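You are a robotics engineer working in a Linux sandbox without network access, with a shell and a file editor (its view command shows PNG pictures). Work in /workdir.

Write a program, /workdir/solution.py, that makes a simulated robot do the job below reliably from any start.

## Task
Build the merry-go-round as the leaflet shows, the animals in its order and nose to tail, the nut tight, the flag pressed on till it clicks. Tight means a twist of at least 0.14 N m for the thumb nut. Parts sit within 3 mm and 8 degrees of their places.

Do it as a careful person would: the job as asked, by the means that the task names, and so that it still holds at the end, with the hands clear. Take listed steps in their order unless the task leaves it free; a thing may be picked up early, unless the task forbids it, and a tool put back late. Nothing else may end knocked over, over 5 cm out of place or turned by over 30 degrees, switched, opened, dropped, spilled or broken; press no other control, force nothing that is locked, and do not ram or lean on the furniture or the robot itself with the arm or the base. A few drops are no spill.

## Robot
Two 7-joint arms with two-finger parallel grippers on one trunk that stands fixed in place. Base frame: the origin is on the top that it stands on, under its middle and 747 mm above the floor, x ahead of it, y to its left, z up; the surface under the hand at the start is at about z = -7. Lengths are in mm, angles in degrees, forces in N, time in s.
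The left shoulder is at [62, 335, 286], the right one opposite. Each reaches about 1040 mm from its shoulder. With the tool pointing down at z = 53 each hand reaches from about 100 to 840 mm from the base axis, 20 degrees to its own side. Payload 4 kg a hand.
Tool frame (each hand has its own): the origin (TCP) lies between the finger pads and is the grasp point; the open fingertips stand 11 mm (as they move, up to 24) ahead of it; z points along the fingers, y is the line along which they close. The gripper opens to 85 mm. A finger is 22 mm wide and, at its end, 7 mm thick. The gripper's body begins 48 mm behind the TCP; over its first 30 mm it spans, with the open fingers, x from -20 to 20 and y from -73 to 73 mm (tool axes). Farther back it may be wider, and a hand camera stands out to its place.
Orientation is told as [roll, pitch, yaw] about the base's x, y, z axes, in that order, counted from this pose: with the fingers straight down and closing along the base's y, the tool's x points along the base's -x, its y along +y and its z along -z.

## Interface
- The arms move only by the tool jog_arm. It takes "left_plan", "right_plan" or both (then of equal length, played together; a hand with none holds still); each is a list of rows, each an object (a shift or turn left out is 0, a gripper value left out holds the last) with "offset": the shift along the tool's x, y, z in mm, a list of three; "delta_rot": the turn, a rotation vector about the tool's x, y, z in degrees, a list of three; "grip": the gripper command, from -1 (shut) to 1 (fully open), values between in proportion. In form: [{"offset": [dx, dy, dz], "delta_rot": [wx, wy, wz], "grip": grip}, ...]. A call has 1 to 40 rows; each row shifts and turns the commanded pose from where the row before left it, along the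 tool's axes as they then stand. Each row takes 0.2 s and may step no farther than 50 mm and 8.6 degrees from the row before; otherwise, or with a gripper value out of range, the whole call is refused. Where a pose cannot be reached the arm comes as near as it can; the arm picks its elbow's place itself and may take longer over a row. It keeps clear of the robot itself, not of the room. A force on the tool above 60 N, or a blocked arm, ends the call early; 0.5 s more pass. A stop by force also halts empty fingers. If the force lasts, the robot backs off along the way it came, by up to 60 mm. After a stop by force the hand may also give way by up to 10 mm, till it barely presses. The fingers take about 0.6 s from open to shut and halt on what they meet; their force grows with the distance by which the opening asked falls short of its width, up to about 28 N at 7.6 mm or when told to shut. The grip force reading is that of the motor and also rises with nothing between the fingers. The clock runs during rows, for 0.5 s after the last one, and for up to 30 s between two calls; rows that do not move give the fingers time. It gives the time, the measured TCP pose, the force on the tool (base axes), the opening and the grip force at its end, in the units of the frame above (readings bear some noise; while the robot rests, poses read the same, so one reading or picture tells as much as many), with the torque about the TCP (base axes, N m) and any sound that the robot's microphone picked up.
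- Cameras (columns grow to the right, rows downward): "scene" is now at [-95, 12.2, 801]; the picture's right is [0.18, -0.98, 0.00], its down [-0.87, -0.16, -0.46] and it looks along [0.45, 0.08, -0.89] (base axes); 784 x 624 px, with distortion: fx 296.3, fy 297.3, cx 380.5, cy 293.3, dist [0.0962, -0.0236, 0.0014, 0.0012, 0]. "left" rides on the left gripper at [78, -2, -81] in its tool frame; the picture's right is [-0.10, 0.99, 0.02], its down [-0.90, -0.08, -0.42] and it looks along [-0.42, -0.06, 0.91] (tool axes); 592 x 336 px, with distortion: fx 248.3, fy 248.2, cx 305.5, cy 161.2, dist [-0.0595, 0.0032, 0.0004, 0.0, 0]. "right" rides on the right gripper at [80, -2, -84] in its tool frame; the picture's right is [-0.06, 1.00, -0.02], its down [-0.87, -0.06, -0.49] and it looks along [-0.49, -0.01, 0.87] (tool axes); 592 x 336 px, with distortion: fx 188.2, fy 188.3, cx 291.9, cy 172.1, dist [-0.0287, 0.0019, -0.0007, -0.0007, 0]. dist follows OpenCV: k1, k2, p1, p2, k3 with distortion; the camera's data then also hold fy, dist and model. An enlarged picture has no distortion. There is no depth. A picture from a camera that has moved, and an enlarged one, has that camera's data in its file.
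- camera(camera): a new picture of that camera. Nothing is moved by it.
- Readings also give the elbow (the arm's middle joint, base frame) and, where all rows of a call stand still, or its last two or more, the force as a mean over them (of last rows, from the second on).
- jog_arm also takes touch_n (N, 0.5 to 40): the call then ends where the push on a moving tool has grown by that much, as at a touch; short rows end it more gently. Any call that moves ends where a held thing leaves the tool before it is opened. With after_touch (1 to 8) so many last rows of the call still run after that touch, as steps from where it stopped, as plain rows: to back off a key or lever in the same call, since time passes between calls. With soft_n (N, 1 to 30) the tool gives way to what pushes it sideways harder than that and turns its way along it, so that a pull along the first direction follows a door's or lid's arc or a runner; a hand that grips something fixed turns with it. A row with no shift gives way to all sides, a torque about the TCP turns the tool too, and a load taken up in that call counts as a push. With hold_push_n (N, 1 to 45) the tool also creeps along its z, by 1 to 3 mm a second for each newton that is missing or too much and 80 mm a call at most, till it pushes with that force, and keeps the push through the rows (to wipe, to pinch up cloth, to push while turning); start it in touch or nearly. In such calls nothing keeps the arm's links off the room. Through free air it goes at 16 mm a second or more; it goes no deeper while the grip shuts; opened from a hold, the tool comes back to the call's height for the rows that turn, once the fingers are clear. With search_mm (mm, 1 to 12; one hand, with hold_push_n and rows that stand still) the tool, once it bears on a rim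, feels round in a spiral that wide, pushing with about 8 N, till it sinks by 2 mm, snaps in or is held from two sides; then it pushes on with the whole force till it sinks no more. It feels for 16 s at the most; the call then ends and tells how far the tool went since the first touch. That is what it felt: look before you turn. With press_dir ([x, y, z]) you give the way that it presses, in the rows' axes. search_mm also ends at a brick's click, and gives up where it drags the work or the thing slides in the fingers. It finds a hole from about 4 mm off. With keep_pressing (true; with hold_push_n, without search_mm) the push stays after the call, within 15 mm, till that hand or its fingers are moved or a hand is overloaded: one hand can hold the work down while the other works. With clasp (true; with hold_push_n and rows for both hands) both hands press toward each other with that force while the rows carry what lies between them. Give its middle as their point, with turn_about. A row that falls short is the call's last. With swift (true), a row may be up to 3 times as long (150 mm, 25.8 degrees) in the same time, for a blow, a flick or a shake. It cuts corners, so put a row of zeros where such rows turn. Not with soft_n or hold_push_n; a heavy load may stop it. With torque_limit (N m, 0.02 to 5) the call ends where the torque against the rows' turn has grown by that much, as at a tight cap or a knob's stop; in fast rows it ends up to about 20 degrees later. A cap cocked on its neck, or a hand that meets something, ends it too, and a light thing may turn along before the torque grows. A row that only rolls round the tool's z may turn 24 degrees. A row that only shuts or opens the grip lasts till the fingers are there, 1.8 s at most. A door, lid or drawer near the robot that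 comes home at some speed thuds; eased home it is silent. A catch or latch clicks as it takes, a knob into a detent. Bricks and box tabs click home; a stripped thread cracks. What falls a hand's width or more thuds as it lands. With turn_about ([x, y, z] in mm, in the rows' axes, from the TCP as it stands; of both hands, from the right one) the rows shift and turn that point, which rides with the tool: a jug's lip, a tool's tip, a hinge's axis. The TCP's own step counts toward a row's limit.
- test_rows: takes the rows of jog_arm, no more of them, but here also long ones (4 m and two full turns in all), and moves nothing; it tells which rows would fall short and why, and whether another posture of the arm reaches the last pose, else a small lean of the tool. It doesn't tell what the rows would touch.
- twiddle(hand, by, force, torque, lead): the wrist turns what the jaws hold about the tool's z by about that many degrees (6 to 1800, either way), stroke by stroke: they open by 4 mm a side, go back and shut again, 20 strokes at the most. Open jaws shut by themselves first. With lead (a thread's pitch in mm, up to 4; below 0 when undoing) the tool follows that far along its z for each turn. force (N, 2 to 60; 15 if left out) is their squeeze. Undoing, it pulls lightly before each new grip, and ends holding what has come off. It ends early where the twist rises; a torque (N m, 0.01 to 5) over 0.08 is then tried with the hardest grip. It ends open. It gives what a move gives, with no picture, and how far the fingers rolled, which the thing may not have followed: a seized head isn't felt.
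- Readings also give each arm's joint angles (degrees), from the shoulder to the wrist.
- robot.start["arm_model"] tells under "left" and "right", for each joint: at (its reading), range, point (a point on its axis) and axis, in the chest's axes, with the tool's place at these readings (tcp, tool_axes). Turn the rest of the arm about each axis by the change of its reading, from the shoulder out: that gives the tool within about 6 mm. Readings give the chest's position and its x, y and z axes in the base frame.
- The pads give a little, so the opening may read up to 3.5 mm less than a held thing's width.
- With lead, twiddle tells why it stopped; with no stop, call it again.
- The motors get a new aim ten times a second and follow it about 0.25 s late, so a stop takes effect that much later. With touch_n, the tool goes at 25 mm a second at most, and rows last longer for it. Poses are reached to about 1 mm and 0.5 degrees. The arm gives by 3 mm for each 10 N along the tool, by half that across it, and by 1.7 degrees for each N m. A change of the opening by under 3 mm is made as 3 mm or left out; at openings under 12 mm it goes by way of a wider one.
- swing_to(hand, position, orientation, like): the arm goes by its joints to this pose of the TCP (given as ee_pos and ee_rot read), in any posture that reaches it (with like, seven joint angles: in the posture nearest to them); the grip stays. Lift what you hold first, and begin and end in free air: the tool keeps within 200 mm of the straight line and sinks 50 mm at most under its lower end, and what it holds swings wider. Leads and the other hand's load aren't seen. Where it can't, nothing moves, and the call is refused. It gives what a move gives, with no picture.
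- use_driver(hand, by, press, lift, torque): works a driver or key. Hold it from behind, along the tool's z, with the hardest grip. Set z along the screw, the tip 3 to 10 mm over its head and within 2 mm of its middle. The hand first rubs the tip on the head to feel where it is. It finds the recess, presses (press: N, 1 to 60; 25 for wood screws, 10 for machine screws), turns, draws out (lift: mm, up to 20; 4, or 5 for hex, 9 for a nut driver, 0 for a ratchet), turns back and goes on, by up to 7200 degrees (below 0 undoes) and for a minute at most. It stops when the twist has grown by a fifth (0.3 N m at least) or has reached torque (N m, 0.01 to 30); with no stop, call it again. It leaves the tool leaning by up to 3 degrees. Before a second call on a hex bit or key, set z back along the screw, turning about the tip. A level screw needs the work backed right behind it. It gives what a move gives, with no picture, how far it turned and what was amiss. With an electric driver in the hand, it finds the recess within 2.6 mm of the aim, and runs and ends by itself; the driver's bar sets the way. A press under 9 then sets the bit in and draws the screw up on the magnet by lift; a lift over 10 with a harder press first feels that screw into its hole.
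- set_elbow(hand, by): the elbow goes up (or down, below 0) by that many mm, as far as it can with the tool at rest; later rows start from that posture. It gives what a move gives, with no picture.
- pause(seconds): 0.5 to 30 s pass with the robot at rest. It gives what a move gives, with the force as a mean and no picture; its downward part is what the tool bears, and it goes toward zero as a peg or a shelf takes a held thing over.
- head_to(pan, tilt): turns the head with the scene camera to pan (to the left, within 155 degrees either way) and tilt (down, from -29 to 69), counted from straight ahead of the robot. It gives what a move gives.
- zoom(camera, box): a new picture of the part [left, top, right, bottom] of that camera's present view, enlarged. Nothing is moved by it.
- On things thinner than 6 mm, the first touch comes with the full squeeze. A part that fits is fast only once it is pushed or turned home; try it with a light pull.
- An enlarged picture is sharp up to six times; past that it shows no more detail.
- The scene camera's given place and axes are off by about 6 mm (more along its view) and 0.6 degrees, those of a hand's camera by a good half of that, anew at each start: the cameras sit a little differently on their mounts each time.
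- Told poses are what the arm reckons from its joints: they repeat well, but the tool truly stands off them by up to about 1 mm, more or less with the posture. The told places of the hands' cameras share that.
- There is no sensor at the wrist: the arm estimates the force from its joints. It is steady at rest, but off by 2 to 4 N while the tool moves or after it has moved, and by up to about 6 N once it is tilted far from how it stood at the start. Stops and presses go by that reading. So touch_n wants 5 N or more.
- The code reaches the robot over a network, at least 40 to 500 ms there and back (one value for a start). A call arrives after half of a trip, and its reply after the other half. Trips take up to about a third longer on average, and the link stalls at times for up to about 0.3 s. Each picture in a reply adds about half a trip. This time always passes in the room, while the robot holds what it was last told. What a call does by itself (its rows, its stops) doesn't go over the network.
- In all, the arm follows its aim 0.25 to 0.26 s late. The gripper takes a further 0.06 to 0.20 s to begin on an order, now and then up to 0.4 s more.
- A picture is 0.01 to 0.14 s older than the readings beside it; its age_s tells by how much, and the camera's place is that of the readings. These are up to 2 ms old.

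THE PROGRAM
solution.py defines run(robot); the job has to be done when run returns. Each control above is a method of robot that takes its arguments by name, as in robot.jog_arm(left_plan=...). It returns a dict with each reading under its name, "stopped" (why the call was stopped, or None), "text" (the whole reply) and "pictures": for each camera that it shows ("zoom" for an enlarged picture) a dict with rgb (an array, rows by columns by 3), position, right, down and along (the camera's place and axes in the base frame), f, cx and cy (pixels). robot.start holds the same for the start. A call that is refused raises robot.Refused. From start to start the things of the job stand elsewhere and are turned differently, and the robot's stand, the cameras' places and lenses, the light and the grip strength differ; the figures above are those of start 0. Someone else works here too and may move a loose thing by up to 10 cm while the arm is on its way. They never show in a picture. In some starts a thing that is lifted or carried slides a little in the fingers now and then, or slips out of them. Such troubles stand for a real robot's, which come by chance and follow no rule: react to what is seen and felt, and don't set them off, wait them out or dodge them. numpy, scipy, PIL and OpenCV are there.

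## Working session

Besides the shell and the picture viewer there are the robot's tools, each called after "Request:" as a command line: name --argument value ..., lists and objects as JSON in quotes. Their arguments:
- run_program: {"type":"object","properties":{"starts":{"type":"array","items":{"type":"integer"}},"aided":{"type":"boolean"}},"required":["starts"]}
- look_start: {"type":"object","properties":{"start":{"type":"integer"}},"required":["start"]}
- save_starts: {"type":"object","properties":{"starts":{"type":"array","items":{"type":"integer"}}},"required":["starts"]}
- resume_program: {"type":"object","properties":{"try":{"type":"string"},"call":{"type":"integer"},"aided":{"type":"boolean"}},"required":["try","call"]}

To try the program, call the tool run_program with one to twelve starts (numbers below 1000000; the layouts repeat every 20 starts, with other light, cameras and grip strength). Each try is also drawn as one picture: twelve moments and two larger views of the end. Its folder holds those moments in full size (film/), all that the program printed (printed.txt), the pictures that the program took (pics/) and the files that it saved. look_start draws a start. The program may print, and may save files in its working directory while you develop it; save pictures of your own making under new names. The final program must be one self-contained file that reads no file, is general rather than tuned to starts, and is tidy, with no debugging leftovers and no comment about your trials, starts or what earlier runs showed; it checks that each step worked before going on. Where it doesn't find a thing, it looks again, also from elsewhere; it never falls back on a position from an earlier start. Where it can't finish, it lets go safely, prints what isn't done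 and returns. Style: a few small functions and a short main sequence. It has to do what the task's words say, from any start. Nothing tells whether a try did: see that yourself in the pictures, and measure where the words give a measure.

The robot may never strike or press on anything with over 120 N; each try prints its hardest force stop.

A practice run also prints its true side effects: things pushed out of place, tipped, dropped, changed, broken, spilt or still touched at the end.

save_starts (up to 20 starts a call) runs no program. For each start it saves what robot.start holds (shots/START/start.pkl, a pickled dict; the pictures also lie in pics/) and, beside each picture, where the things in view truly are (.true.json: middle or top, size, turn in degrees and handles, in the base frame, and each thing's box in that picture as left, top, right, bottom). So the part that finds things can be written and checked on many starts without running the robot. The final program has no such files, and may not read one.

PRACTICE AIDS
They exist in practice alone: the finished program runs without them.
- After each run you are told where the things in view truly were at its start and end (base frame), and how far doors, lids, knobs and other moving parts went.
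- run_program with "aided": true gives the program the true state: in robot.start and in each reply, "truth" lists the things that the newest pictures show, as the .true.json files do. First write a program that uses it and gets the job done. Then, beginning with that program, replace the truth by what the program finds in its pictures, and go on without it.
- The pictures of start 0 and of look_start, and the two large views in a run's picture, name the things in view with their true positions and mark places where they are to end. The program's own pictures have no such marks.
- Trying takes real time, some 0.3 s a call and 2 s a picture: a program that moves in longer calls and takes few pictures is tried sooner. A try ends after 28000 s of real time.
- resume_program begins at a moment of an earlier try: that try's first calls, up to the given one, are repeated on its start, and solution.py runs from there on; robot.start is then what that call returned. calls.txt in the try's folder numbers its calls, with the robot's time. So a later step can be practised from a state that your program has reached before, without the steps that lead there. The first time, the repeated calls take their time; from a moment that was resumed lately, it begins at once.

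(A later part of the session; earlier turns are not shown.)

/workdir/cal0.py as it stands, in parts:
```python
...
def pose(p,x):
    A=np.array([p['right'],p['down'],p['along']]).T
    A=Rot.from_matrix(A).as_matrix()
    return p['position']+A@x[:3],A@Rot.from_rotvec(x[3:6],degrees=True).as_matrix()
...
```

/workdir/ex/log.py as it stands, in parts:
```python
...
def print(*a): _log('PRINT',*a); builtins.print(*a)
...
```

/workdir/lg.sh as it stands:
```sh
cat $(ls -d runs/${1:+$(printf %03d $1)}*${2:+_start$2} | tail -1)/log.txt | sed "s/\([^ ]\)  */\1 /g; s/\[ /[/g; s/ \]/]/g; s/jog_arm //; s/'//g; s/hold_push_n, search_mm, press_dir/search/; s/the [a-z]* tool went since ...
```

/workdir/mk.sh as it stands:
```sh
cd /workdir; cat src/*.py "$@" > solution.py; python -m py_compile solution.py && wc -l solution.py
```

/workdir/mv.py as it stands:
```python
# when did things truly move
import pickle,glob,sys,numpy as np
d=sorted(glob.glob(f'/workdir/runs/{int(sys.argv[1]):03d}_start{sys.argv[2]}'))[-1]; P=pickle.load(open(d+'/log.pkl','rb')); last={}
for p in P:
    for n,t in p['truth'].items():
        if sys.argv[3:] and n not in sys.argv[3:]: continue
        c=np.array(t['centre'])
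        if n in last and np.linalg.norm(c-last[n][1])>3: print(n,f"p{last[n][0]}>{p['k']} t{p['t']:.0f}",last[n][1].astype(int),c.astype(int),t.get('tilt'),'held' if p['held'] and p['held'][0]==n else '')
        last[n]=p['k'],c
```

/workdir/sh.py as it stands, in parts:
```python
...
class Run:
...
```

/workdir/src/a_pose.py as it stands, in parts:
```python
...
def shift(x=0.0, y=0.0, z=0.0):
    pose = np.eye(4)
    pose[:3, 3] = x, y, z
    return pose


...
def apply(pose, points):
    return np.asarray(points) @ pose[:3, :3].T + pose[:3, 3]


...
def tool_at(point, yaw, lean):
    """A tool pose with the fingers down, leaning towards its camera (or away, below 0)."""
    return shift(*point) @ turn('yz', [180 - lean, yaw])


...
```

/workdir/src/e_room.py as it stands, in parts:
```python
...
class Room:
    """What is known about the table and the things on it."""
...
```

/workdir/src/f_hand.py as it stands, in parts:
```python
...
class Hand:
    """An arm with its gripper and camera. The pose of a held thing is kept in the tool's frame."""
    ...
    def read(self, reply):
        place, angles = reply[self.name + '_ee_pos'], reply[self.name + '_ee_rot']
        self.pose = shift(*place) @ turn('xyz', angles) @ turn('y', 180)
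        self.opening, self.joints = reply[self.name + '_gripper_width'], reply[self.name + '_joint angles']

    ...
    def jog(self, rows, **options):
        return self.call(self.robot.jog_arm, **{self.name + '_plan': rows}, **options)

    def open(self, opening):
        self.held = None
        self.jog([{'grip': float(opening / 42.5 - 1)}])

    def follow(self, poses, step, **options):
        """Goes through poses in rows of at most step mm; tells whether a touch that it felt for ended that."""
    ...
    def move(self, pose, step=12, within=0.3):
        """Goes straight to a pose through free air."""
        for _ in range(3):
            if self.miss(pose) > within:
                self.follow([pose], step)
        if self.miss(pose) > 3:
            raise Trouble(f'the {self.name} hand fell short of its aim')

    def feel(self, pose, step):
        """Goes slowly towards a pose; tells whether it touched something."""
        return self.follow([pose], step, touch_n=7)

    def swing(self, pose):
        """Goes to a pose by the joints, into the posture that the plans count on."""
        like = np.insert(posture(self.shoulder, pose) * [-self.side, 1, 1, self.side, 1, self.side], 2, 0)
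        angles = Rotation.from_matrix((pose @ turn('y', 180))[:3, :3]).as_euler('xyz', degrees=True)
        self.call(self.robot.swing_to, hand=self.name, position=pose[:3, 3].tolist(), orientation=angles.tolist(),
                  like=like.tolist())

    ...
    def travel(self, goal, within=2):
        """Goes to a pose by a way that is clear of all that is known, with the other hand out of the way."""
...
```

```bash
cd /workdir && for s in 3 4 6 13 15 19; do echo $s $(stat -c '%y' runs/029_start$s/log.txt | cut -c12-19) $(tail -1 runs/029_start$s/log.txt); done; X=zzz bash lg.sh 29 3 | grep -v "look base" | cut -c1-150; for s in 4 13 15; do echo == $s; bash lg.sh 29 $s | grep "check_hold\|lower F\|PRINT\|search\]\|stroke\|drag" | sed 's/check_hold/ch/; s/ \[[-0-9. ]*\] y/ y/; s/\[search\].*went/S/' | cut -c1-150; done
```

```text
3 22:32:00 105 END cpu 7 pics 45 calls 73
4 23:10:32 1650 END cpu 367 pics 191 calls 592
6 22:50:26 927 END cpu 255 pics 401 calls 587
13 23:09:53 1506 END cpu 405 pics 206 calls 602
15 23:24:06 1706 END cpu 352 pics 208 calls 663
19 22:50:35 909 END cpu 256 pics 129 calls 367
10 #5 swing_to [position, orientation, like] [399.7 369.6 350.3] F [0.6 -0.2 0.7] w 85.1 
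19 #7 swing_to [position, orientation, like] [399.3 -369.9 349.7] F [1 1.7 -1] w 85.1 
26 spot r leaflet p6 0.00 NO
28 spot r leaflet p11 0.38 NO
44 spot l leaflet p15 0.89 [502.4 27.6 124.3] y-2 t2.6 err[-22.6 -13.4 -0.7] y-97 t0
55 spot r base p17 0.95 [239.7 59.7 68.6] y-4 t0.3 err[0.7 -0.3 2.6] y-92 t0
66 #36 set_elbow [by] [368.9 81.9 179.3] F [0.4 0.7 2.2] w 85.1 
74 #41 set_elbow [by] [289.4 -89.9 164.6] F [0.1 1.8 0.5] w 85.1 
88 #48 set_elbow [by] [337.5 182.2 166] F [1.3 1 -0.7] w 85.1 
98 #51 set_elbow [by] [182.8 -88.2 165.1] F [0.8 0.1 2.1] w 85.1 
98 calibrate right s=0.926 table -8.4 [238.6 60 66.2] y-2 t0.0 err[-0.4 0 0.2] y-92 t0
98 note_tub [array([470., 988., 834., 1318]), [566.0, 448.0, 37.0], [315.0, 249.0, 90.0]]
102 spot r leaflet p31 0.00 [502.4 27.6 124.3] y-2 t2.6 err[-22.6 -13.4 -0.7] y-97 t0
105 spot r leaflet p40 0.00 [502.4 27.6 124.3] y-2 t2.6 err[-22.6 -13.4 -0.7] y-97 t0
105 read_leaflet TROUBLE the leaflet cannot be read
105 PRINT Stopped: the leaflet cannot be read.
105 END cpu 7 pics 45 calls 73
== 4
214 ch p49 own0.92 both0.45>0.46 fix0.84[1.1 -0.5 0.2] d[-0.1 0.8 -0.3 0.1 -0.5 0] y24 t0.4 err[0.9 -0.5 0.9] y168 t0
306 ch p60 own0.87 both0.57>0.85 fix0.85[-1.4 -0.1 0.6] d[-0.4 0.6 -4.9 -0.9 0.7 -2.1] y-38 t1.5 err[-0.8 0.5 0.3] y-38 t1
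324 #148 S: [1.4, -1.0, -11.2] : SANK
341 #150 S: [0.4, -0.8, -0.4] : SANK
445 stroke deck left (20, -22) (110, -22) 8
500 ch p74 own0.63 both0.72>0.72 fix0.92[0.6 0.1 -0.3] d[-0.3 0.1 0.9 -0.2 0.4 -0] y-37 t0.4 err[0.5 -0.1 0.3] y-38 t0
605 ch p85 own0.94 both0.47>0.47 fix0.81[1.1 -0.2 -0.3] d[0.4 -0.1 0.1 -0.1 -1.5 -0.3] y52 t1.5 err[0.7 0.2 0.5] y52 t0
619 lower False (53, -24)
634 ch p90 own0.93 both0.47>0.47 fix0.82[1.4 -0.3 -0.3] d[-0.1 -0.1 0.2 0 0.1 -0.2] y52 t0.1 err[0.2 0.4 -0] y53 t1
737 stroke deck right (-140, 0) (85, 0) 11
797 ch p104 own0.92 both0.82>0.83 fix0.83[0.7 -0 -0.3] d[0.2 0.1 0.4 0 -0.8 0.5] y10 t0.7 err[0.4 0.1 0.9] y10 t0
914 ch p115 own0.93 both0.85>0.87 fix0.81[1 -0.2 -0.2] d[-0.2 -0.2 0.6 -0.3 0.3 0.5] y99 t0.3 err[0.7 0.3 0.1] y99 t0
999 ch p126 own0.96 both0.95>0.95 fix0.83[0.8 -0.1 -0.2] d[-0.3 0.2 0.8 1.2 2.3 -0.1] y-14 t2.6 err[0.1 -0.5 0.6] y164 t3
1027 #395 [search] [287.8 0.6 116.4] F [0.6 0.3 -1.5] w 22.0 
1154 PRINT Trying again: the roof slipped out of the fingers.
1210 ch p154 own0.98 both0.97>0.97 fix0.73[-1 0.1 0.8] d[0.4 0.3 -0.1 -0.1 0.1 -0] y1 t0.4 err[-1.1 -0.1 0.9] y45 t1
1232 #473 S: [1.1, 0.0, -35.7] : SANK
1305 ch p165 own0.85 both0.87>0.87 fix0.96[0.9 0 -0.6] d[0.3 0.1 0.3 0.8 0.4 -0] y22 t0.9 err[-0.3 0.2 0.5] y-124 t1
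1403 #525 twiddle [by, torque, lead] [284.6 5 174.3] F [-0.3 -1.5 0.1] w 44.8 fingers rolled: 720.0 strokes: 6
1465 #526 twiddle [by, torque, lead] [284.7 5 172.7] F [-1.4 -0.8 -0.3] w 44.1 fingers rolled: 720.0 strokes: 6
1506 #527 twiddle [by, torque, lead] [284.2 4.9 171.7] F [-0.8 0 0.1] w 44.1 fingers rolled: 363.0 strokes: 5 stopped: the twist at the wrist rose to 
1586 ch p180 own0.87 both0.73>0.74 fix0.97[1.7 -0.5 -0.2] d[0.3 -0.5 0.2 -0.7 -0.2 0] y-160 t0.6 err[0.2 0.2 0.9] y-160 t1
1644 PRINT All done.
== 13
204 ch p61 own0.93 both0.46>0.46 fix0.82[0.2 0.6 -1.1] d[0.6 0.7 -0.1 -0 0.3 -0] y-153 t0.3 err[0.3 0.4 1] y108 t1
239 #124 S: [-3.9, -3.2, -2.0]
300 ch p72 own0.85 both0.86>0.86 fix0.92[-0.1 -0.2 -0.3] d[0.4 0.7 -0.5 0.2 -0.2 0.1] y144 t0.3 err[0 1.1 0.4] y-126 t0
316 #161 S: [-0.2, 1.7, -9.6] : SANK
326 #163 S: [0.4, -0.2, -80.0]
400 stroke deck right (160, 22) (100, 22) 6
440 ch p86 own0.87 both0.88>0.88 fix0.91[0.5 -0.1 -0] d[0.2 -0.3 0.2 -0 0.2 0] y-180 t0.0 err[0.1 -0.5 0.8] y-179 t0
532 stroke deck right (140, 22) (-160, 22) 6
578 ch p103 own0.67 both0.77>0.77 fix0.90[0.8 -0.5 0.3] d[1.7 -0.3 2.3 0 -0.4 0.2] y-32 t0.5 err[0.7 -0.7 2.3] y-32 t0
589 lower False (147, 29)
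600 ch p108 own0.86 both0.81>0.81 fix0.90[0.6 -0.3 0.2] d[-0.1 0 -1.5 0 0.3 0.4] y-33 t0.1 err[0.7 -0.6 0.6] y-33 t0
691 stroke deck right (-40, -22) (-100, -22) 6
748 ch p122 own0.86 both0.83>0.84 fix0.87[0.3 -0.2 0.2] d[0.8 0.1 0.3 -0.2 -0.9 -0.3] y-2 t1.0 err[-0.4 -0.5 1.5] y-2 t0
851 ch p133 own0.95 both0.89>0.90 fix0.84[-0.1 0.1 -0] d[0.1 0 0.2 -0.6 -0 0.4] y87 t0.4 err[0.3 -1 0.7] y87 t0
925 ch p144 own0.81 both0.86>0.86 fix0.83[0.1 -0.1 0.1] d[-0.5 0.1 -0.2 0.4 0.2 0.1] y-3 t0.5 err[-0.1 -0.2 0.9] y-176 t0
941 #418 S: [0.2, 1.9, -7.0] : SANK
955 #420 S: [0.0, -1.1, -0.2] : SANK
1076 ch p167 own0.96 both0.95>0.95 fix0.79[-0.5 -0.3 -0.1] d[-0 -0 -0.1 -0.4 -0.2 0] y2 t0.6 err[-0.5 0.1 0.4] y-132 t0
1096 #480 S: [0.9, 0.8, -13.0] : SANK
1166 ch p178 own0.84 both0.41>0.44 fix0.97[0.2 -0.1 0.1] d[-0.5 -0.4 -0 0.4 0.2 0] y4 t0.3 err[-0.1 -1 1.7] y3 t0
1255 #534 twiddle [by, torque, lead] [283.9 39.2 158.2] F [-1.7 -1.1 -1] w 38.6 fingers rolled: 720.0 strokes: 6
1316 #535 twiddle [by, torque, lead] [283.6 39.5 157.1] F [-5.1 -2.3 -0.3] w 39.8 fingers rolled: 720.0 strokes: 6
1374 #536 twiddle [by, torque, lead] [284.6 39.7 156] F [-1.8 -1.6 -1.1] w 38.2 fingers rolled: 720.0 strokes: 6
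1389 #537 twiddle [by, torque, lead] [283.9 39.6 155.7] F [-2.3 -1.8 -0.6] w 38.2 fingers rolled: 42.0 strokes: 2 stopped: the twist at the wrist rose
1445 ch p195 own0.92 both0.68>0.70 fix0.96[-1.9 1.4 -1.4] d[-0.9 -2.4 2.5 0 -0.4 0.1] y-161 t0.4 err[0.8 -0.1 0.8] y-158 t1
1461 #576 S: [1.4, -3.4, -9.5] : SANK
1500 PRINT All done.
== 15
170 ch p48 own0.64 both0.47>0.51 fix0.86[0.3 0.1 -0.3] d[-2.1 -0.6 -1.5 -0.1 -2.5 0] y-18 t2.6 err[-2.7 1 -1.9] y-13 t0
248 ch p59 own0.83 both0.84>0.84 fix0.93[0.3 -0 -0.3] d[0 -0 1 -0.3 0.4 -0.8] y35 t0.5 err[-0.4 0.6 -0.9] y35 t0
262 #141 S: [0.2, -1.8, -9.7] : SANK
276 #143 [search] [268.7 -49.8 71.5] F [-2.3 -0.5 -2.7] w 28.1 
365 ch p70 own0.88 both0.84>0.85 fix0.77[-0.1 0.6 -0.7] d[0.8 0.4 -0.4 -0.4 -0.3 -0.3] y126 t0.3 err[-0.3 0.3 -0.5] y126 t0
464 stroke deck right (-160, 22) (-25, 22) 11
506 ch p84 own0.90 both0.85>0.85 fix0.86[0.5 0.4 -0.8] d[-0.8 0.3 0 0.2 -0.2 -0.4] y-12 t0.1 err[-0.6 -0.4 -0.3] y-12 t0
597 stroke deck left (40, -22) (-35, -22) 7
652 ch p98 own0.95 both0.88>0.88 fix0.81[-0.6 0.1 0.2] d[-0.5 -0.2 0.6 -0.2 0.5 -0.1] y5 t0.8 err[0.2 -0.1 -0.5] y5 t0
740 ch p109 own0.94 both0.86>0.86 fix0.79[-0.4 0.2 -0.1] d[-0.1 -0.6 0.3 0 0.2 -0.7] y95 t0.2 err[0.1 0.5 0.5] y96 t0
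807 ch p120 own0.94 both0.94>0.94 fix0.81[-0.3 0.2 -0.1] d[0.1 -0.1 0.4 0.3 0.2 -0.1] y-7 t0.3 err[0.2 0.2 0.1] y-177 t0
829 #367 S: [1.5, -0.1, -74.3] : SANK
941 ch p143 own0.93 both0.94>0.94 fix0.78[-0.1 -0.2 -0.2] d[0.6 -0.4 -0.1 0.1 -0 -0] y-7 t0.3 err[0.6 -0.3 -0.5] y133 t0
960 #427 S: [0.3, -0.1, -32.2] : SANK
1022 ch p154 own0.92 both0.45>0.60 fix0.95[0 0.2 -0.5] d[-0.1 0.3 -3.7 -0.7 -1.7 -0] y-4 t1.8 err[-0.2 0.2 -4] y-75 t0
1110 #480 twiddle [by, torque, lead] [262.4 -51.2 157] F [-0.8 -0.4 -1.5] w 39.3 fingers rolled: 720.0 strokes: 6
1172 #481 twiddle [by, torque, lead] [262.6 -51.1 154.7] F [0.2 -0.5 -0.8] w 39.3 fingers rolled: 720.0 strokes: 6
1233 #482 twiddle [by, torque, lead] [263 -50.9 152] F [-1.7 -1.1 -1] w 39.3 fingers rolled: 720.0 strokes: 6
1276 #483 twiddle [by, torque, lead] [262.7 -51.2 150] F [-1.2 -2.1 -2.9] w 39.3 fingers rolled: 430.0 strokes: 5 stopped: the twist at the wrist rose
1320 ch p169 own0.92 both0.80>0.81 fix0.96[-0 0.5 -0.8] d[-0.5 1.1 -0 0.6 0.1 0] y-140 t0.6 err[0.5 0.2 -0.3] y-139 t0
1344 #518 S: [2.2, 3.2, 1.0]
1362 #520 S: [1.0, 3.6, 1.6]
1380 #522 S: [-1.4, -5.4, -0.7]
1382 lower False (114, 81)
1387 ch p174 own0.75 both0.61>0.73 fix0.96[-0.4 0.6 -0.8] d[0.6 3.7 -0.8 4.3 -1.2 0.1] y-139 t4.2 err[0.6 -0.5 -1.1] y-129 t6
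1411 #538 S: [0.1, 0.8, -3.1]
1429 #540 S: [-0.9, -2.2, -0.7]
1448 #542 S: [-2.4, -0.5, 0.4]
1449 lower False (112, 83)
1455 ch p179 own0.68 both0.53>0.68 fix0.97[-0.4 0.8 -1.1] d[-0 0.3 0.6 9.9 -1.2 -0.2] y-139 t9.9 err[-0.9 1.3 -0.9] y-127 t8
1480 #559 S: [-1.8, -1.1, -0.1]
1487 #561 S: [0.4, -1.3, 0.8] : SANK
1506 #563 S: [1.2, -2.7, 0.8]
1507 lower False (118, 93)
1509 PRINT Trying again: the flag does not go home.
1532 #573 S: [2.3, -0.4, -9.1] : SANK
1533 lower False (-159, -3)
1577 ch p189 own0.55 both0.51>0.54 fix0.95[0.2 0.4 -0.9] d[-0.7 0.7 0.4 0.5 -0.1 3.3] y116 t73.6 err[0.6 0.6 -0.6] y116 t73
1638 ch p197 own0.89 both0.75>0.75 fix0.96[-0.2 0.5 -0.8] d[-0.6 1.2 -0.2 1.5 0 -0.3] y-158 t1.7 err[-0.4 0.3 -0.6] y-161 t0
1662 #636 S: [0.7, 0.3, -1.3]
1700 PRINT All done.
```

```bash
cd /workdir && bash lg.sh 29 15 | awk '($1>1285 && $1<1392) || $1>1600' | cut -c1-170; bash lg.sh 29 13 | awk '$1>1420' | grep -v glance | cut -c1-170;  bash lg.sh 29 4 | awk '$1>1560' | grep -v glance| cut -c1-170; python - <<'EOF'
from sh import *
for s,k in ((15,169),(15,197),(13,195),(4,180)):
    d=Run(29,s).P[k]; print(s,k,d['tool'][:3,3],d['table'],d['held'][1],(d['tool']@d['held'][2])[:3,3],d['things']['roof'][1][:3,3],d['truth']['base']['centre'],d['truth']['flag']['foot_top_z'],d['truth']['base']['foot_top_z'])
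EOF
python sh.py 3 29:15 169 171 176 199 50 48
```

```text
1293 locate flag p166 0.86 [380.2 -364.9 14.2] y-69 t95.5 err[0.2 0.1 -0.8] y-69 t96
1293 is_seated flag False [137.1 -300.8 -121.8 32.4 -89.8 -0.3]
1306 glance flag True p167 0.92 d[0.1 0.1 0] y-69.5
1310 #503 [touch_n] [393.2 -361 35.8] F [-1.5 -2 -1.6] w 31.4 
1312 pick flag (-158, -20) w17.2 [-19.5 6.2 15]
1318 glance roof True p168 0.88 d[0.4 0.6 0] y-6.7
1320 check_hold p169 own0.92 both0.80>0.81 fix0.96[-0 0.5 -0.8] d[-0.5 1.1 -0 0.6 0.1 0] [258.5 -55.8 192.7] y-140 t0.6 err[0.5 0.2 -0.3] y-139 t0
1320 glance roof True p172 0.88 d[0.2 -0.1 0] y-6.7
1327 #517 [touch_n] [271.9 -67.4 155.2] F [-2 -0.9 -1.4] w 17.2 : TOUCH
1344 #518 [search] [274.2 -64.5 154.8] F [-10.3 -7.4 6.8] w 17.2 went: [2.2, 3.2, 1.0]
1345 #519 [touch_n] [272.3 -66.2 153.9] F [-2.4 -4.2 -1.6] w 17.2 : TOUCH
1362 #520 [search] [273.5 -62.5 155] F [-10.9 -9.4 7.8] w 17.2 went: [1.0, 3.6, 1.6]
1363 #521 [touch_n] [271.8 -63.8 154.2] F [-4.8 -5.1 -2.4] w 17.2 : TOUCH
1380 #522 [search] [270.7 -69.6 152.9] F [-0.4 8.7 8.2] w 17.2 went: [-1.4, -5.4, -0.7]
1382 #523 [touch_n] [270.9 -67.8 152.3] F [0 1.4 -1.9] w 17.2 : TOUCH
1382 lower False (114, 81)
1386 glance roof True p173 0.87 d[0.5 -0.2 0] y-6.6
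1387 check_hold p174 own0.75 both0.61>0.73 fix0.96[-0.4 0.6 -0.8] d[0.6 3.7 -0.8 4.3 -1.2 0.1] [258.6 -56.5 191.9] y-139 t4.2 err[0.6 -0.5 -1.1] y-129 t6
1387 glance roof True p177 0.87 d[0 -0 0] y-6.7
1613 glance flag True p195 0.85 d[-0.1 -0.2 -0] y113.7
1618 #618 [touch_n] [297.7 -208.3 34.7] F [0.4 -0.7 0.6] w 31.7 
1619 pick flag (22, -20) w17.2 [-12.1 6.1 17.7]
1634 glance roof True p196 0.93 d[-0.4 0.2 0] y-6.6
1638 check_hold p197 own0.89 both0.75>0.75 fix0.96[-0.2 0.5 -0.8] d[-0.6 1.2 -0.2 1.5 0 -0.3] [258.6 -53.7 192.4] y-158 t1.7 err[-0.4 0.3 -0.6] y-161 t0
1638 glance roof True p200 0.95 d[0 -0.4 0] y-6.6
1645 #635 [touch_n] [272 -68.3 162.4] F [0 0.7 -2.6] w 17.2 : TOUCH
1662 #636 [search] [272.2 -67.9 153.1] F [-2.1 -1 7.1] w 17.2 went: [0.7, 0.3, -1.3]
1664 #637 [touch_n] [272.2 -67.8 153.3] F [-1.4 -1.3 -1.1] w 17.2 : TOUCH
1664 lower True (120, 78)
1666 place roof
1675 locate flag p202 0.83 [257.8 -53.4 163.2] y-171 t0.4 err[-0.2 -0.4 0.2] y-172 t0
1675 glance roof True p203 0.95 d[0.6 -0.7 0] y-7.7
1675 is_seated flag True [-0.4 -0.1 1.9 -0.1 0.4 1.8]
1682 glance flag True p204 0.82 d[0.2 -0 0] y-171.2
1687 #653 [touch_n] [263.2 -52.8 212.1] F [-0.7 -0.3 -1] w 0.0 
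1689 #654 [touch_n] [263.2 -52.4 209.3] F [-0.7 0 -0.3] w 0.0 : TOUCH
1690 #655 [hold_push_n] [263.6 -52.1 207.8] F [-1.9 -1.2 12] w 0.0 heard: snap
1700 locate flag p206 0.85 [257.4 -53.2 161.8] y-172 t0.3 err[0.4 -0.2 -0.2] y-172 t0
1700 glance roof True p207 0.98 d[-0.7 0.1 0] y-8.0
1700 is_seated flag True [-0.7 0.1 0.4 -0.1 0.3 -3.5]
1700 PRINT All done.
1706 END cpu 352 pics 208 calls 663
1427 #557 [touch_n] [307.7 -80 28.4] F [-1.3 -1.9 1.8] w 30.4 
1428 pick flag (113, 2) w16.4 [-8.1 6.7 20.9]
1445 check_hold p195 own0.92 both0.68>0.70 fix0.96[-1.9 1.4 -1.4] d[-0.9 -2.4 2.5 0 -0.4 0.1] [277.8 42.9 193.8] y-161 t0.4 err[0.8 -0.1 0.8] y-158 t1
1452 #575 [touch_n] [293.3 24.3 159.7] F [0 -1.4 -0.6] w 16.4 : TOUCH
1461 #576 [search] [294.7 20.8 149.9] F [-0.7 2.1 0.9] w 16.8 went: [1.4, -3.4, -9.5] : SANK
1462 #577 [touch_n] [294.6 21 149.7] F [-1.4 2.4 1.1] w 16.8 : TOUCH
1462 lower True (119, 99)
1464 place roof
1476 locate flag p200 0.85 [278.4 37.5 164.3] y-172 t0.4 err[0.4 -1.5 1.3] y-173 t0
1476 is_seated flag True [-0.1 0.1 1.9 -0.1 0.4 -7.9]
1488 #592 [touch_n] [284.2 38.1 213.4] F [-2.4 -1.7 2] w 0.0 
1490 #593 [touch_n] [284.4 38.7 207.9] F [-3 -2.2 4.1] w 0.0 
1492 #594 [hold_push_n] [285.5 39.6 206.5] F [-4.3 -2.3 12] w 0.0 heard: snap
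1500 locate flag p204 0.81 [278.1 38.2 163] y-173 t0.3 err[0.1 -0.8 1] y-173 t0
1500 is_seated flag True [-0.2 0.6 0.6 -0.3 0.2 -4.6]
1500 PRINT All done.
1506 END cpu 405 pics 206 calls 602
1561 #549 [touch_n] [465.3 -192.9 25.5] F [-1.1 -0.5 1.1] w 33.2 
1563 pick flag (3, 2) w18.9 [-8 6.2 20]
1586 check_hold p180 own0.87 both0.73>0.74 fix0.97[1.7 -0.5 -0.2] d[0.3 -0.5 0.2 -0.7 -0.2 0] [279.2 1.2 215.9] y-160 t0.6 err[0.2 0.2 0.9] y-160 t1
1597 #566 [touch_n] [293.3 -10.5 176.3] F [2.8 2.5 1.5] w 18.9 : TOUCH
1597 lower True (120, 96)
1600 place roof
1614 locate flag p185 0.81 [278.1 2.6 185.9] y-160 t0.3 err[0.1 -0.4 -0.1] y-160 t0
1614 is_seated flag True [-0.4 -0.2 1.8 -0.2 0.2 -6.3]
1629 #582 [touch_n] [285.1 4.7 237.6] F [0.4 -0.7 -0.2] w 0.0 
1632 #583 [touch_n] [285 5.1 233.9] F [-0.7 -1.9 1] w 0.0 : TOUCH
1634 #584 [hold_push_n] [285 5 232.6] F [-2.2 -3 12.7] w 0.0 heard: snap
1644 locate flag p189 0.84 [278.4 2.6 184.4] y-160 t0.3 err[0.4 -0.4 0.4] y-160 t0
1644 is_seated flag True [-0.1 -0.1 0.4 -0.3 0.2 -3.6]
1644 PRINT All done.
1650 END cpu 367 pics 191 calls 592
15 169 [272.6 -69.  177.5] -5.5190466653075685 0.9676609484444465 [261.98 -51.68 170.5 ] [262.37 -50.77  92.61] [263.0, -51.0, 73.0] [171.0, 215.0] [-5.0, 150.0]
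15 197 [273.1 -67.8 185.2] -5.5190466653075685 0.9676609484444465 [263.31 -51.18 170.39] [263.14 -51.35  92.61] [263.0, -52.0, 73.0] [171.0, 215.0] [-5.0, 150.0]
13 195 [293.3  26.5 180.7] 0.5893921522003165 0.9323493044872737 [282.92  42.19 169.88] [282.61  42.72  96.17] [284.0, 40.0, 75.0] [171.0, 215.0] [0.0, 150.0]
4 180 [294.3 -12.3 205.3] -0.30544263658370685 1.069257428130982 [285.61   3.18 191.06] [285.36   3.95 108.11] [284.0, 5.0, 85.0] [190.0, 240.0] [-1.0, 171.0]
```

View /workdir/v/a.png

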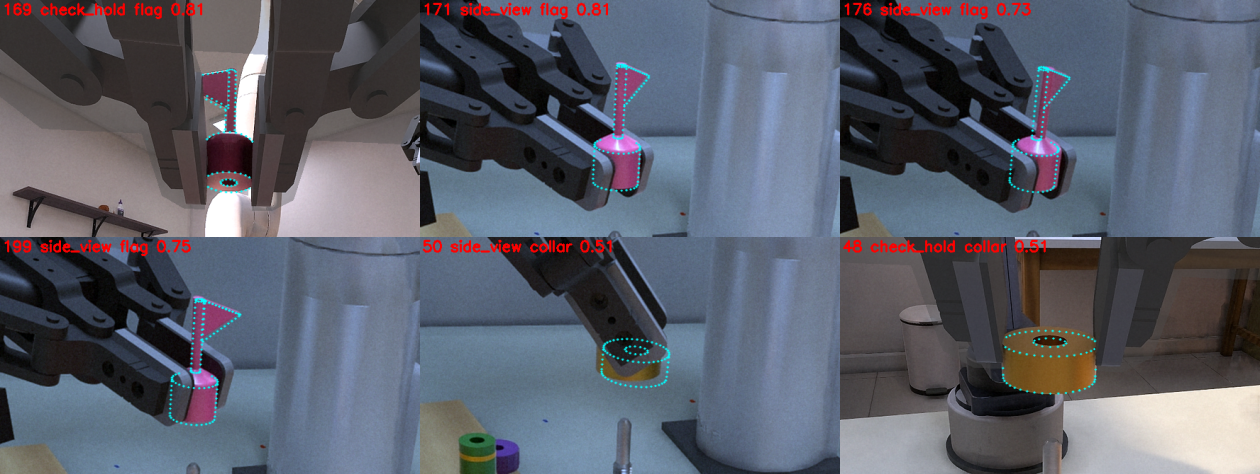

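```bash
cd /workdir && bash lg.sh 29 6 | awk '$1>370 && $1<620' | cut -c1-190; python mv.py 29 6 base horse; bash lg.sh 29 19 | awk '$1>480' | grep -v "TROUBLE\|is_seated" | head -32 | cut -c1-170; python sh.py 3 29:3 2 3 27 28 32 33
```

```text
372 locate deck p75 0.91 [137.5 140.7 32.3] y-68 t0.0 err[-0.5 -0.3 -0.7] y112 t0
372 glance base True p76 0.61 d[0.8 0.6 0] y-1.9
372 is_seated deck True [-1.7 -0.5 -1 0 -0 22.4]
383 locate horse p78 0.87 [323.1 -145 25.1] y-176 t0.1 err[0.1 -0 0.1] y-176 t0
383 is_seated horse False [62.9 -287.3 -23.9 -0 -0.2 161.1]
403 glance deck True p79 0.83 d[0.2 0.2 -0] y-67.6
409 #183 [touch_n] [190.5 117.9 58.4] F [-1.7 -2.3 0] w 0.0 
412 #184 [touch_n] [190 118.8 53.1] F [-0.8 -1.6 0.5] w 0.0 : TOUCH
420 #185 [hold_push_n, press_dir] [132.3 198.8 52.4] F [3.2 -3.3 8.1] w 0.0 
422 stroke deck right (-80, -22) (39, -22) 10
436 locate deck p81 0.93 [138.3 140.6 32.5] y-41 t0.0 err[0.3 -0.4 -0.5] y-131 t0
446 glance horse True p82 0.89 d[0.4 0 -0] y-176.6
452 #200 [touch_n] [334.4 -145 42.4] F [-0.7 -2.1 -1] w 24.0 
453 pick horse (-176, 0) w9.6 [-10.8 -0.6 17.4]
461 glance rack True p83 0.91 d[-1.4 -1 0] y3.6
463 travel TROUBLE the horse slipped out of the fingers
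463 place TROUBLE the horse slipped out of the fingers
463 PRINT Trying again: the horse slipped out of the fingers.
617 locate TROUBLE the horse cannot be made out
617 is_seated TROUBLE the horse cannot be made out
617 PRINT Trying again: the horse cannot be made out.
base p7>8 t50 [195 124  68] [138 141  68] 0 
horse p82>83 t461 [ 323 -145   25] [325 -93 124] 0 held
horse p83>84 t465 [325 -93 124] [ 362 -144   20] 112 
516 glance deck True p84 0.91 d[-0.8 -0 0] y173.0
523 #219 [touch_n] [264.2 -16 63.8] F [-1.4 0.7 2.9] w 0.0 
526 #220 [touch_n] [264.9 -16 57.7] F [-0.9 1.5 4.2] w 0.0 : TOUCH
534 #221 [hold_push_n, press_dir] [304.6 -106.9 57.4] F [-0.5 2.7 7.3] w 0.0 
536 stroke deck left (59, -22) (-59, -22) 10
556 locate deck p86 0.88 [258 -72.8 37.3] y56 t0.1 err[-0 -0.8 -0.7] y-124 t0
566 glance horse True p87 0.81 d[1.2 -0.1 -0] y172.2
572 #237 [touch_n] [341.8 -476.8 50.8] F [2.1 1.6 0] w 23.7 
574 pick horse (172, 29) w9.2 [-7.9 -0.4 27.4]
584 glance deck True p88 0.89 d[-0.3 1.1 0] y55.8
587 check_hold p89 own0.71 both0.78>0.78 fix0.83[-0.9 1 -1] d[1.7 -0 -0.4 -0.4 -0 0.2] [281.5 -32.5 82.8] y146 t0.3 err[-0.5 0.5 -0.2] y145 t0
587 glance deck True p92 0.88 d[0 -0 -0] y55.7
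600 #251 [touch_n] [301.8 -45.9 73.7] F [1.3 0.7 0.6] w 9.2 : TOUCH
600 lower True (145, 29)
603 place deck
612 locate horse p94 0.82 [283.8 -34 55.1] y146 t0.4 err[-0.2 -0 0.1] y146 t0
612 glance deck True p95 0.84 d[-0.3 -1.4 0] y55.9
625 locate elephant p97 0.83 [344.4 -278.4 28.1] y172 t0.3 err[-0.6 0.6 0.1] y172 t0
660 glance deck True p98 0.85 d[-0.5 1.1 0] y55.7
668 #270 [touch_n] [303.2 -103.4 64.6] F [2.8 0.6 -2] w 0.0 
671 #271 [touch_n] [303.5 -103.5 58.3] F [1.4 -0.2 0] w 0.0 : TOUCH
676 #272 [hold_push_n, press_dir] [239.7 -125.8 58.2] F [3.6 3 4.7] w 0.0 
679 stroke deck right (-160, 22) (125, 22) 7
687 locate deck p100 0.83 [258.6 -72 53.2] y-18 t0.3 err[-0.4 -0 15.2] y162 t0
701 glance elephant False p101 0.49 d[0 0 0] y172.4
701 PRINT Trying again: the elephant is no longer where it was.
713 locate elephant p103 0.79 [345 -278.9 28] y173 t0.9 err[-0 0.1 -0] y172 t0
742 glance elephant False p104 0.42 d[0 0 0] y172.6
742 PRINT Trying again: the elephant is no longer where it was.
753 locate elephant p106 0.83 [344.2 -279 27.9] y172 t0.5 err[-0.8 -0 -0.1] y172 t0
782 glance elephant False p107 0.43 d[0 0 0] y172.5
782 PRINT Trying again: the elephant is no longer where it was.
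```

View /workdir/v/a.png

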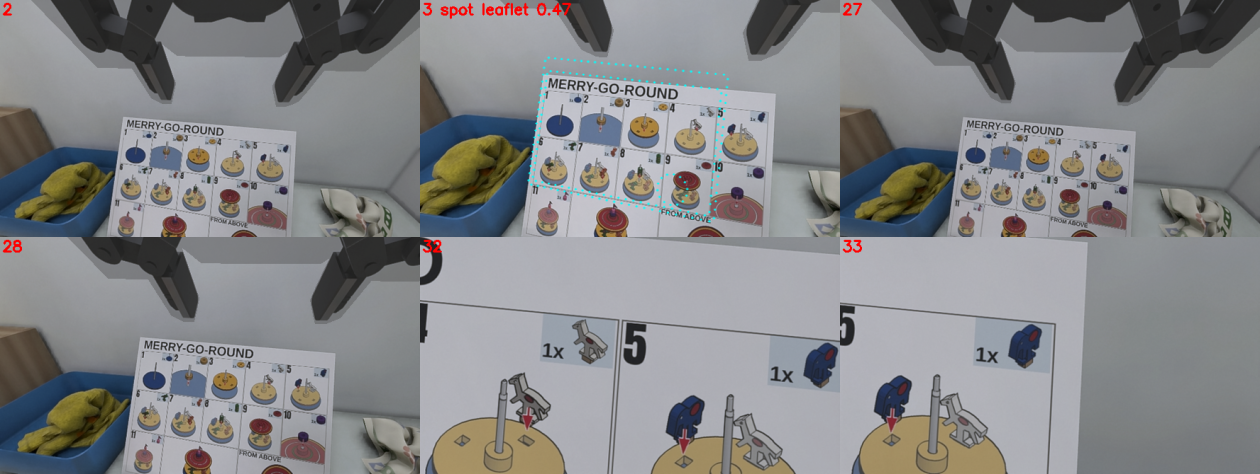

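```bash
cd /workdir && X=set_elbow bash lg.sh 29 6 | awk '$1>463 && $1<620' | cut -c1-150; bash lg.sh 29 19 | awk '$1>790' | head -22 | cut -c1-190; python sh.py 3 29:6 84 86 87 29:19 101 104 87
```

```text
465 spot r horse p88 0.00 NO
465 spot l horse p93 0.32 NO
485 spot r horse p98 -0.06 NO
491 spot r horse p103 0.00 NO
498 spot r horse p108 0.00 [366.1 -143.7 16.8] y-170 t55.7 err[4.1 0.3 -3.2] y-170 t112
506 spot r horse p114 0.37 NO
506 spot l horse p119 0.00 NO
519 spot r horse p124 0.32 NO
525 spot r horse p129 0.44 NO
532 spot r horse p134 0.00 [361.2 -144.4 17.3] y-171 t54.9 err[-0.8 -0.4 -2.7] y-170 t112
542 spot r horse p140 0.00 NO
542 spot l horse p145 0.53 NO
556 spot r horse p150 0.35 NO
562 spot r horse p155 0.45 NO
570 spot r horse p160 0.00 [366.1 -143.6 15.2] y-170 t55.8 err[4.1 0.4 -4.8] y-170 t112
578 spot r horse p166 0.00 NO
578 spot l horse p171 0.38 NO
592 spot r horse p176 0.25 NO
598 spot r horse p181 0.00 NO
604 spot r horse p186 0.00 [359.4 -145 27.4] y9 t64.7 err[-2.6 -1 7.4] y-170 t112
617 look TROUBLE the horse cannot be made out
617 locate TROUBLE the horse cannot be made out
617 is_seated TROUBLE the horse cannot be made out
617 PRINT Trying again: the horse cannot be made out.
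793 locate elephant p109 0.83 [344 -278.7 28.1] y172 t0.3 err[-1 0.3 0.1] y172 t0
793 is_seated elephant False [-147.5 216.3 -23.3 0.1 0.3 10.5]
821 glance elephant True p110 0.54 d[0.5 -0.1 -0] y172.4
828 #316 [touch_n] [363.2 -282.1 49.7] F [2 0.7 -0.8] w 22.9 
829 pick elephant (-7, -22) w9.2 [9.7 0.4 27.4]
838 glance deck True p111 0.83 d[-0 -0.5 -0] y-18.3
844 check_hold p112 own0.95 both0.56>0.92 fix0.83[-0.4 0.6 -0.7] d[-2.8 -0.5 -3.6 -1.3 7.5 0.5] [272.6 -27.4 77.7] y162 t7.9 err[0.6 0.6 0.7] y162 t7
844 glance deck True p115 0.83 d[0.2 -0 0] y-18.0
857 #333 [touch_n] [291.6 -35.3 81.9] F [1.9 0.9 0.9] w 9.2 : TOUCH
857 lower False (-18, -30)
862 glance deck True p116 0.82 d[-0.7 -0.8 0] y-18.2
868 check_hold p117 own0.93 both0.90>0.90 fix0.85[-0.4 0.7 -0.9] d[-0.3 -0.1 0.5 -0.1 0.2 -0.4] [270.9 -28.2 82] y161 t0.1 err[-0.1 -0.2 0] y161 t1
868 glance deck True p120 0.86 d[-0.4 -0.2 0] y-17.9
881 #348 [touch_n] [289.7 -36 82] F [2.6 0.1 1.2] w 9.2 : TOUCH
881 lower False (-18, -30)
886 glance deck True p121 0.88 d[0.2 0.4 0] y-18.2
892 check_hold p122 own0.95 both0.90>0.90 fix0.84[-0.5 0.8 -0.9] d[0 0.1 -0.1 -0 0.1 -0.1] [268.4 -27.6 80.4] y162 t0.2 err[-0.6 0.4 -0.6] y162 t1
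892 glance deck True p125 0.86 d[-0.5 -0 0] y72.2
908 #363 [touch_n] [218.6 -42.6 81.7] F [1.3 0.8 1.2] w 9.2 : TOUCH
908 lower False (72, -30)
909 travel TROUBLE the right hand has no clear way
909 place TROUBLE the right hand has no clear way
```

View /workdir/v/a.png

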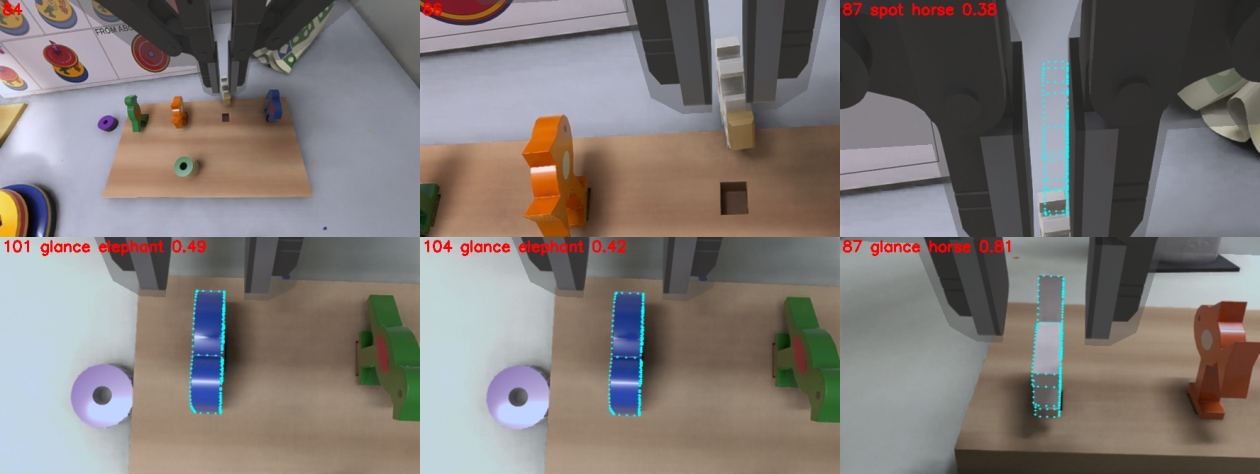

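```bash
cd /workdir && python - <<'EOF'
from sh import *
r=Run(29,19)
for k in (112,115,117,120,122,125,126):
    d=r.P[k]; print(k,d['tool'][:3,3],d['held'] and (d['tool']@d['held'][2])[:3,3],d['things']['deck'][1][:3,3],d['truth']['elephant']['foot_top_z'],d['truth']['deck']['foot_top_z'],d['truth']['deck']['yaw'],d['truth']['deck']['tilt'])
EOF
python sh.py 2 29:19 119 118 120 125
```

```text
112 [290.2 -33.8 103.4] [274.35 -28.09  63.92] [258.76 -72.55  24.28] [49.0, 106.0] [25.0, 51.0] 162.0 0
115 [290.2 -33.8 103.4] [277.19 -28.51  60.38] [258.76 -72.55  24.28] [49.0, 106.0] [25.0, 51.0] 162.0 0
117 [291.5 -35.4 104.5] [272.8  -28.91  63.81] [258.27 -73.36  24.28] [55.0, 108.0] [25.0, 51.0] 162.0 0
120 [291.5 -35.4 104.5] [273.1  -28.94  64.29] [258.27 -73.36  24.28] [56.0, 109.0] [25.0, 51.0] 162.0 0
122 [289.2 -34.3 103. ] [270.66 -28.25  62.79] [258.09 -73.17  24.28] [54.0, 107.0] [25.0, 51.0] 162.0 0
125 [289.2 -34.3 103. ] [270.61 -28.29  62.69] [258.09 -73.17  24.28] [54.0, 107.0] [25.0, 51.0] 162.0 0
126 [218.4 -43.  104.2] [212.18 -61.67  63.96] [257.55 -73.21  24.28] [54.0, 108.0] [25.0, 51.0] 162.0 0
```

View /workdir/v/a.png

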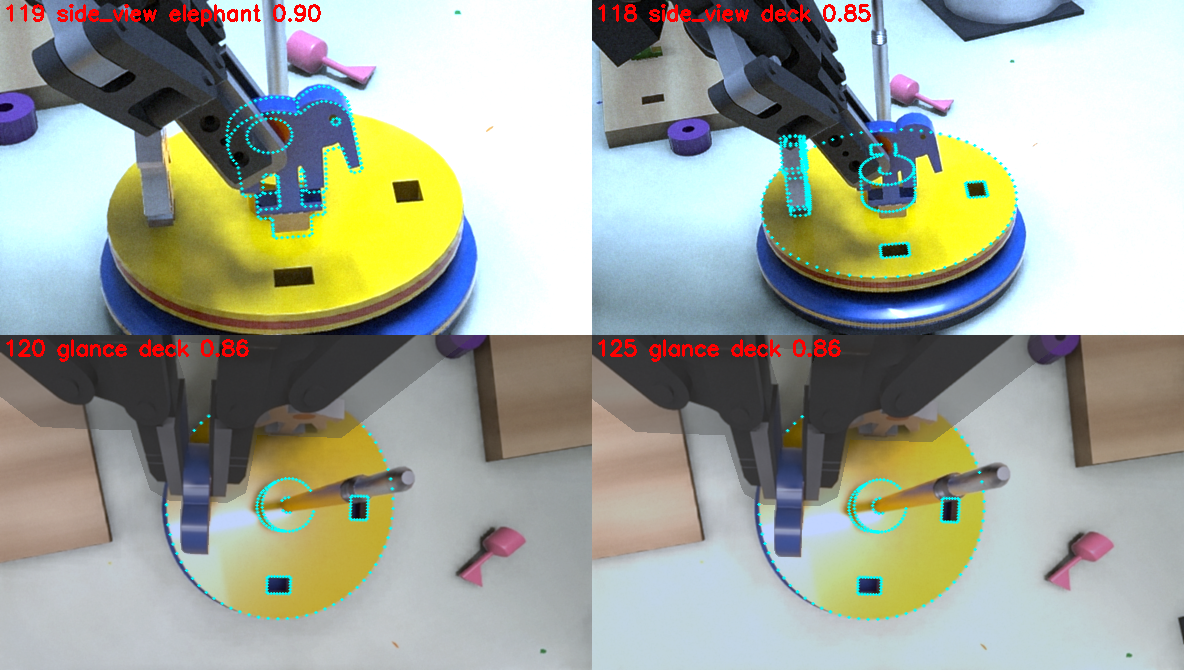

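```bash
cd /workdir && cat > ex/dbg.py <<'EOF'

def run(robot):
    np.set_printoptions(precision=1,suppress=True,linewidth=200)
    room = Room()
    L, R = Hand(robot, room, 'left'), Hand(robot, room, 'right')
    L.partner, R.partner = R, L
    for hand in L,R: hand.move(shift(z=370 - hand.pose[2, 3]) @ hand.pose, 40, 2)
    for hand in L,R: hand.swing(hand.parking)
    f=open('log.txt','w')
    for P in tool_at((290,-135,200),-18,-30),tool_at((230,-130,200),90,-22),tool_at((300,-130,200),170,25):
        tip=lambda p:apply(p,[0,0,45])
        e=lambda:str((tip(R.pose)-tip(P))[:2])
        R.travel(P)
        for mode in 0,0,1,1,2,2:
            R.move(shift(0.6,-.5,.3)@P,within=2); R.move(P,within=.2); o=[mode,e()]
            if mode==1:
                for z in 12,15,18: R.follow([shift(z=-z)@P],4); o.append(e())
            if mode==2:
                for z in 12,18: R.feel(shift(z=-z)@P,1.3); o.append(e())
            R.feel(shift(z=-22)@(P if mode else R.pose),1.3); o.append('>'+e())
            R.move(shift(z=22)@R.pose,within=2)
            print(*o,file=f)
EOF
bash mk.sh ex/dbg.py
```

```text
1362 solution.py
```

Request:
run_program --starts '[6]' --aided true

```text
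start 6: the program ran to its end; ended at 201 s after 132 calls; force stops 0; side effects: none; picture: runs/030_start6/film.png
truly, at the start (base frame, mm): merry-go-round base middle [195.0, 124.0, 68.0], turned -95.0 degrees; round deck middle [195.0, 480.0, 12.0], turned 85.0 degrees; cone roof middle [219.0, 315.0, 14.0], turned 155.0 degrees; wooden horse middle [323.0, -145.0, 25.0], turned -176.0 degrees; wooden elephant middle [330.0, -212.0, 23.0], turned 4.0 degrees; wooden parrot middle [314.0, -12.0, 24.0], turned 4.0 degrees; wooden fish middle [319.0, -78.0, 24.0], turned 7.0 degrees; brass collar middle [169.0, -299.0, -4.0], turned -74.0 degrees; wooden column middle [243.0, -102.0, 25.0], turned 91.0 degrees; thumb nut middle [312.0, 59.0, -3.0], turned 11.0 degrees; wooden flag middle [152.0, -192.0, 3.0], turned 104.0 degrees; leaflet middle [492.0, 124.0, 124.0], turned -81.0 degrees; printed napkin middle [529.0, -267.0, 24.0], its own corners [[565.0, -242.0, -1.0], [549.0, -340.0, 5.0], [447.0, -223.0, 35.0], [519.0, -184.0, -9.0]], 18% lying open; plywood rack middle [283.0, -114.0, -2.0], turned -86.0 degrees; plywood board middle [242.0, 411.0, -5.0], turned -83.0 degrees
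truly, at the end (base frame, mm): merry-go-round base middle [195.0, 124.0, 68.0], turned -95.0 degrees; round deck middle [195.0, 480.0, 12.0], turned 85.0 degrees; cone roof middle [219.0, 315.0, 14.0], turned 155.0 degrees; wooden horse middle [323.0, -145.0, 25.0], turned -176.0 degrees; wooden elephant middle [330.0, -212.0, 23.0], turned 4.0 degrees; wooden parrot middle [314.0, -12.0, 24.0], turned 4.0 degrees; wooden fish middle [319.0, -78.0, 24.0], turned 7.0 degrees; brass collar middle [169.0, -299.0, -4.0], turned -74.0 degrees; wooden column middle [243.0, -102.0, 25.0], turned 91.0 degrees; thumb nut middle [312.0, 59.0, -3.0], turned 11.0 degrees; wooden flag middle [152.0, -192.0, 3.0], turned 104.0 degrees; plywood rack middle [283.0, -114.0, -2.0], turned -86.0 degrees; printed napkin middle [529.0, -267.0, 24.0], its own corners [[565.0, -242.0, -1.0], [549.0, -340.0, 5.0], [447.0, -223.0, 35.0], [519.0, -184.0, -9.0]], 18% lying open; leaflet middle [492.0, 124.0, 124.0], turned -81.0 degrees; yellow t-shirt middle [473.0, 539.0, 27.0], its own corners (two of the hem, then the upper outer ends) [[552.0, 548.0, -3.0], [481.0, 535.0, -3.0], [419.0, 634.0, -4.0], [532.0, 465.0, -4.0]], the middle of its top edge [388.0, 557.0, 0.0], 20% lying open; plastic tub middle [476.0, 548.0, 38.0], turned -87.0 degrees
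```

```bash
cd /workdir; cat runs/030*/log.txt
```

```text
0 [ 0.3 -0.3] >[ 0.2 -0.1]
0 [0.4 0.5] >[-0.7  1. ]
1 [-0.2  0.1] [ 0.  -0.7] [0.  0.7] [ 0.1 -0.5] >[0.4 0.6]
1 [0.2 0. ] [ 0.4 -0.3] [-0.   0.7] [ 0.3 -0.4] >[ 0.1 -0.4]
2 [-0.   0.3] [-0.4  0.5] [-0.3  0.5] >[ 0.7 -0.2]
2 [0.3 0.2] [-0.1 -0.3] [ 0.6 -0.3] >[-0.1 -0.1]
0 [-0.1 -0. ] >[-0.3 -0. ]
0 [ 0.2 -1. ] >[-0.2 -0.1]
1 [-0.3 -0.2] [0.3 0.8] [-0.6 -0.3] [ 0.3 -0.4] >[0.1 0.7]
1 [-0.8  0. ] [ 1.  -0.2] [-0.9  0.1] [ 1.1 -0.3] >[-0.2  0.6]
2 [ 0.3 -0.5] [-0.1 -0.1] [-0.3  0.3] >[0.2 0.4]
2 [0.2 0.1] [-0.5  0.2] [ 0.4 -0.8] >[0.  0.4]
0 [0.3 0.4] >[0.5 0.1]
0 [-0.6 -0.3] >[-1.2 -0.5]
1 [-0.3  1. ] [-0.2  0.2] [ 0.5 -0.7] [-0.1  0.2] >[0.  0.3]
1 [-0.7  0.4] [0.2 0.5] [0.1 0.4] [ 0.1 -0.9] >[0.4 1.3]
2 [-0.6 -0.4] [-0.3  0.7] [-0.3  0.5] >[ 0.3 -0.3]
2 [-0.1 -0.8] [0.3 0.6] [-0.3 -0.1] >[-0.3 -0. ]
```

```bash
cd /workdir && python - <<'EOF'
s=open('ex/dbg.py').read()
s=s[:s.index("        for mode in")]+'''        def rel(v,n=1,**k):
            R.jog([{'offset':(P[:3,:3].T@np.array(v)/n).tolist()}]*n,**k); return e()
        print('still',e(),*[rel([0,0,0],2) for _ in range(4)],file=f)
        for rep in range(2):
            print('down',*[rel([0,0,-4],2) for _ in range(6)],file=f)
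            print('up',rel([0,0,24],3),'feel',*[rel([0,0,-4],3,touch_n=7) for _ in range(6)],'up',rel([0,0,24],3),file=f)
        print('y',*[rel([0,v,0]) for v in [.3]*5+[-.3]*5],file=f)
        print('fine',*[rel([0,0,-.5]) for _ in range(8)],file=f)
'''
open('ex/dbg.py','w').write(s)
EOF
bash mk.sh ex/dbg.py
```

```text
1361 solution.py
```

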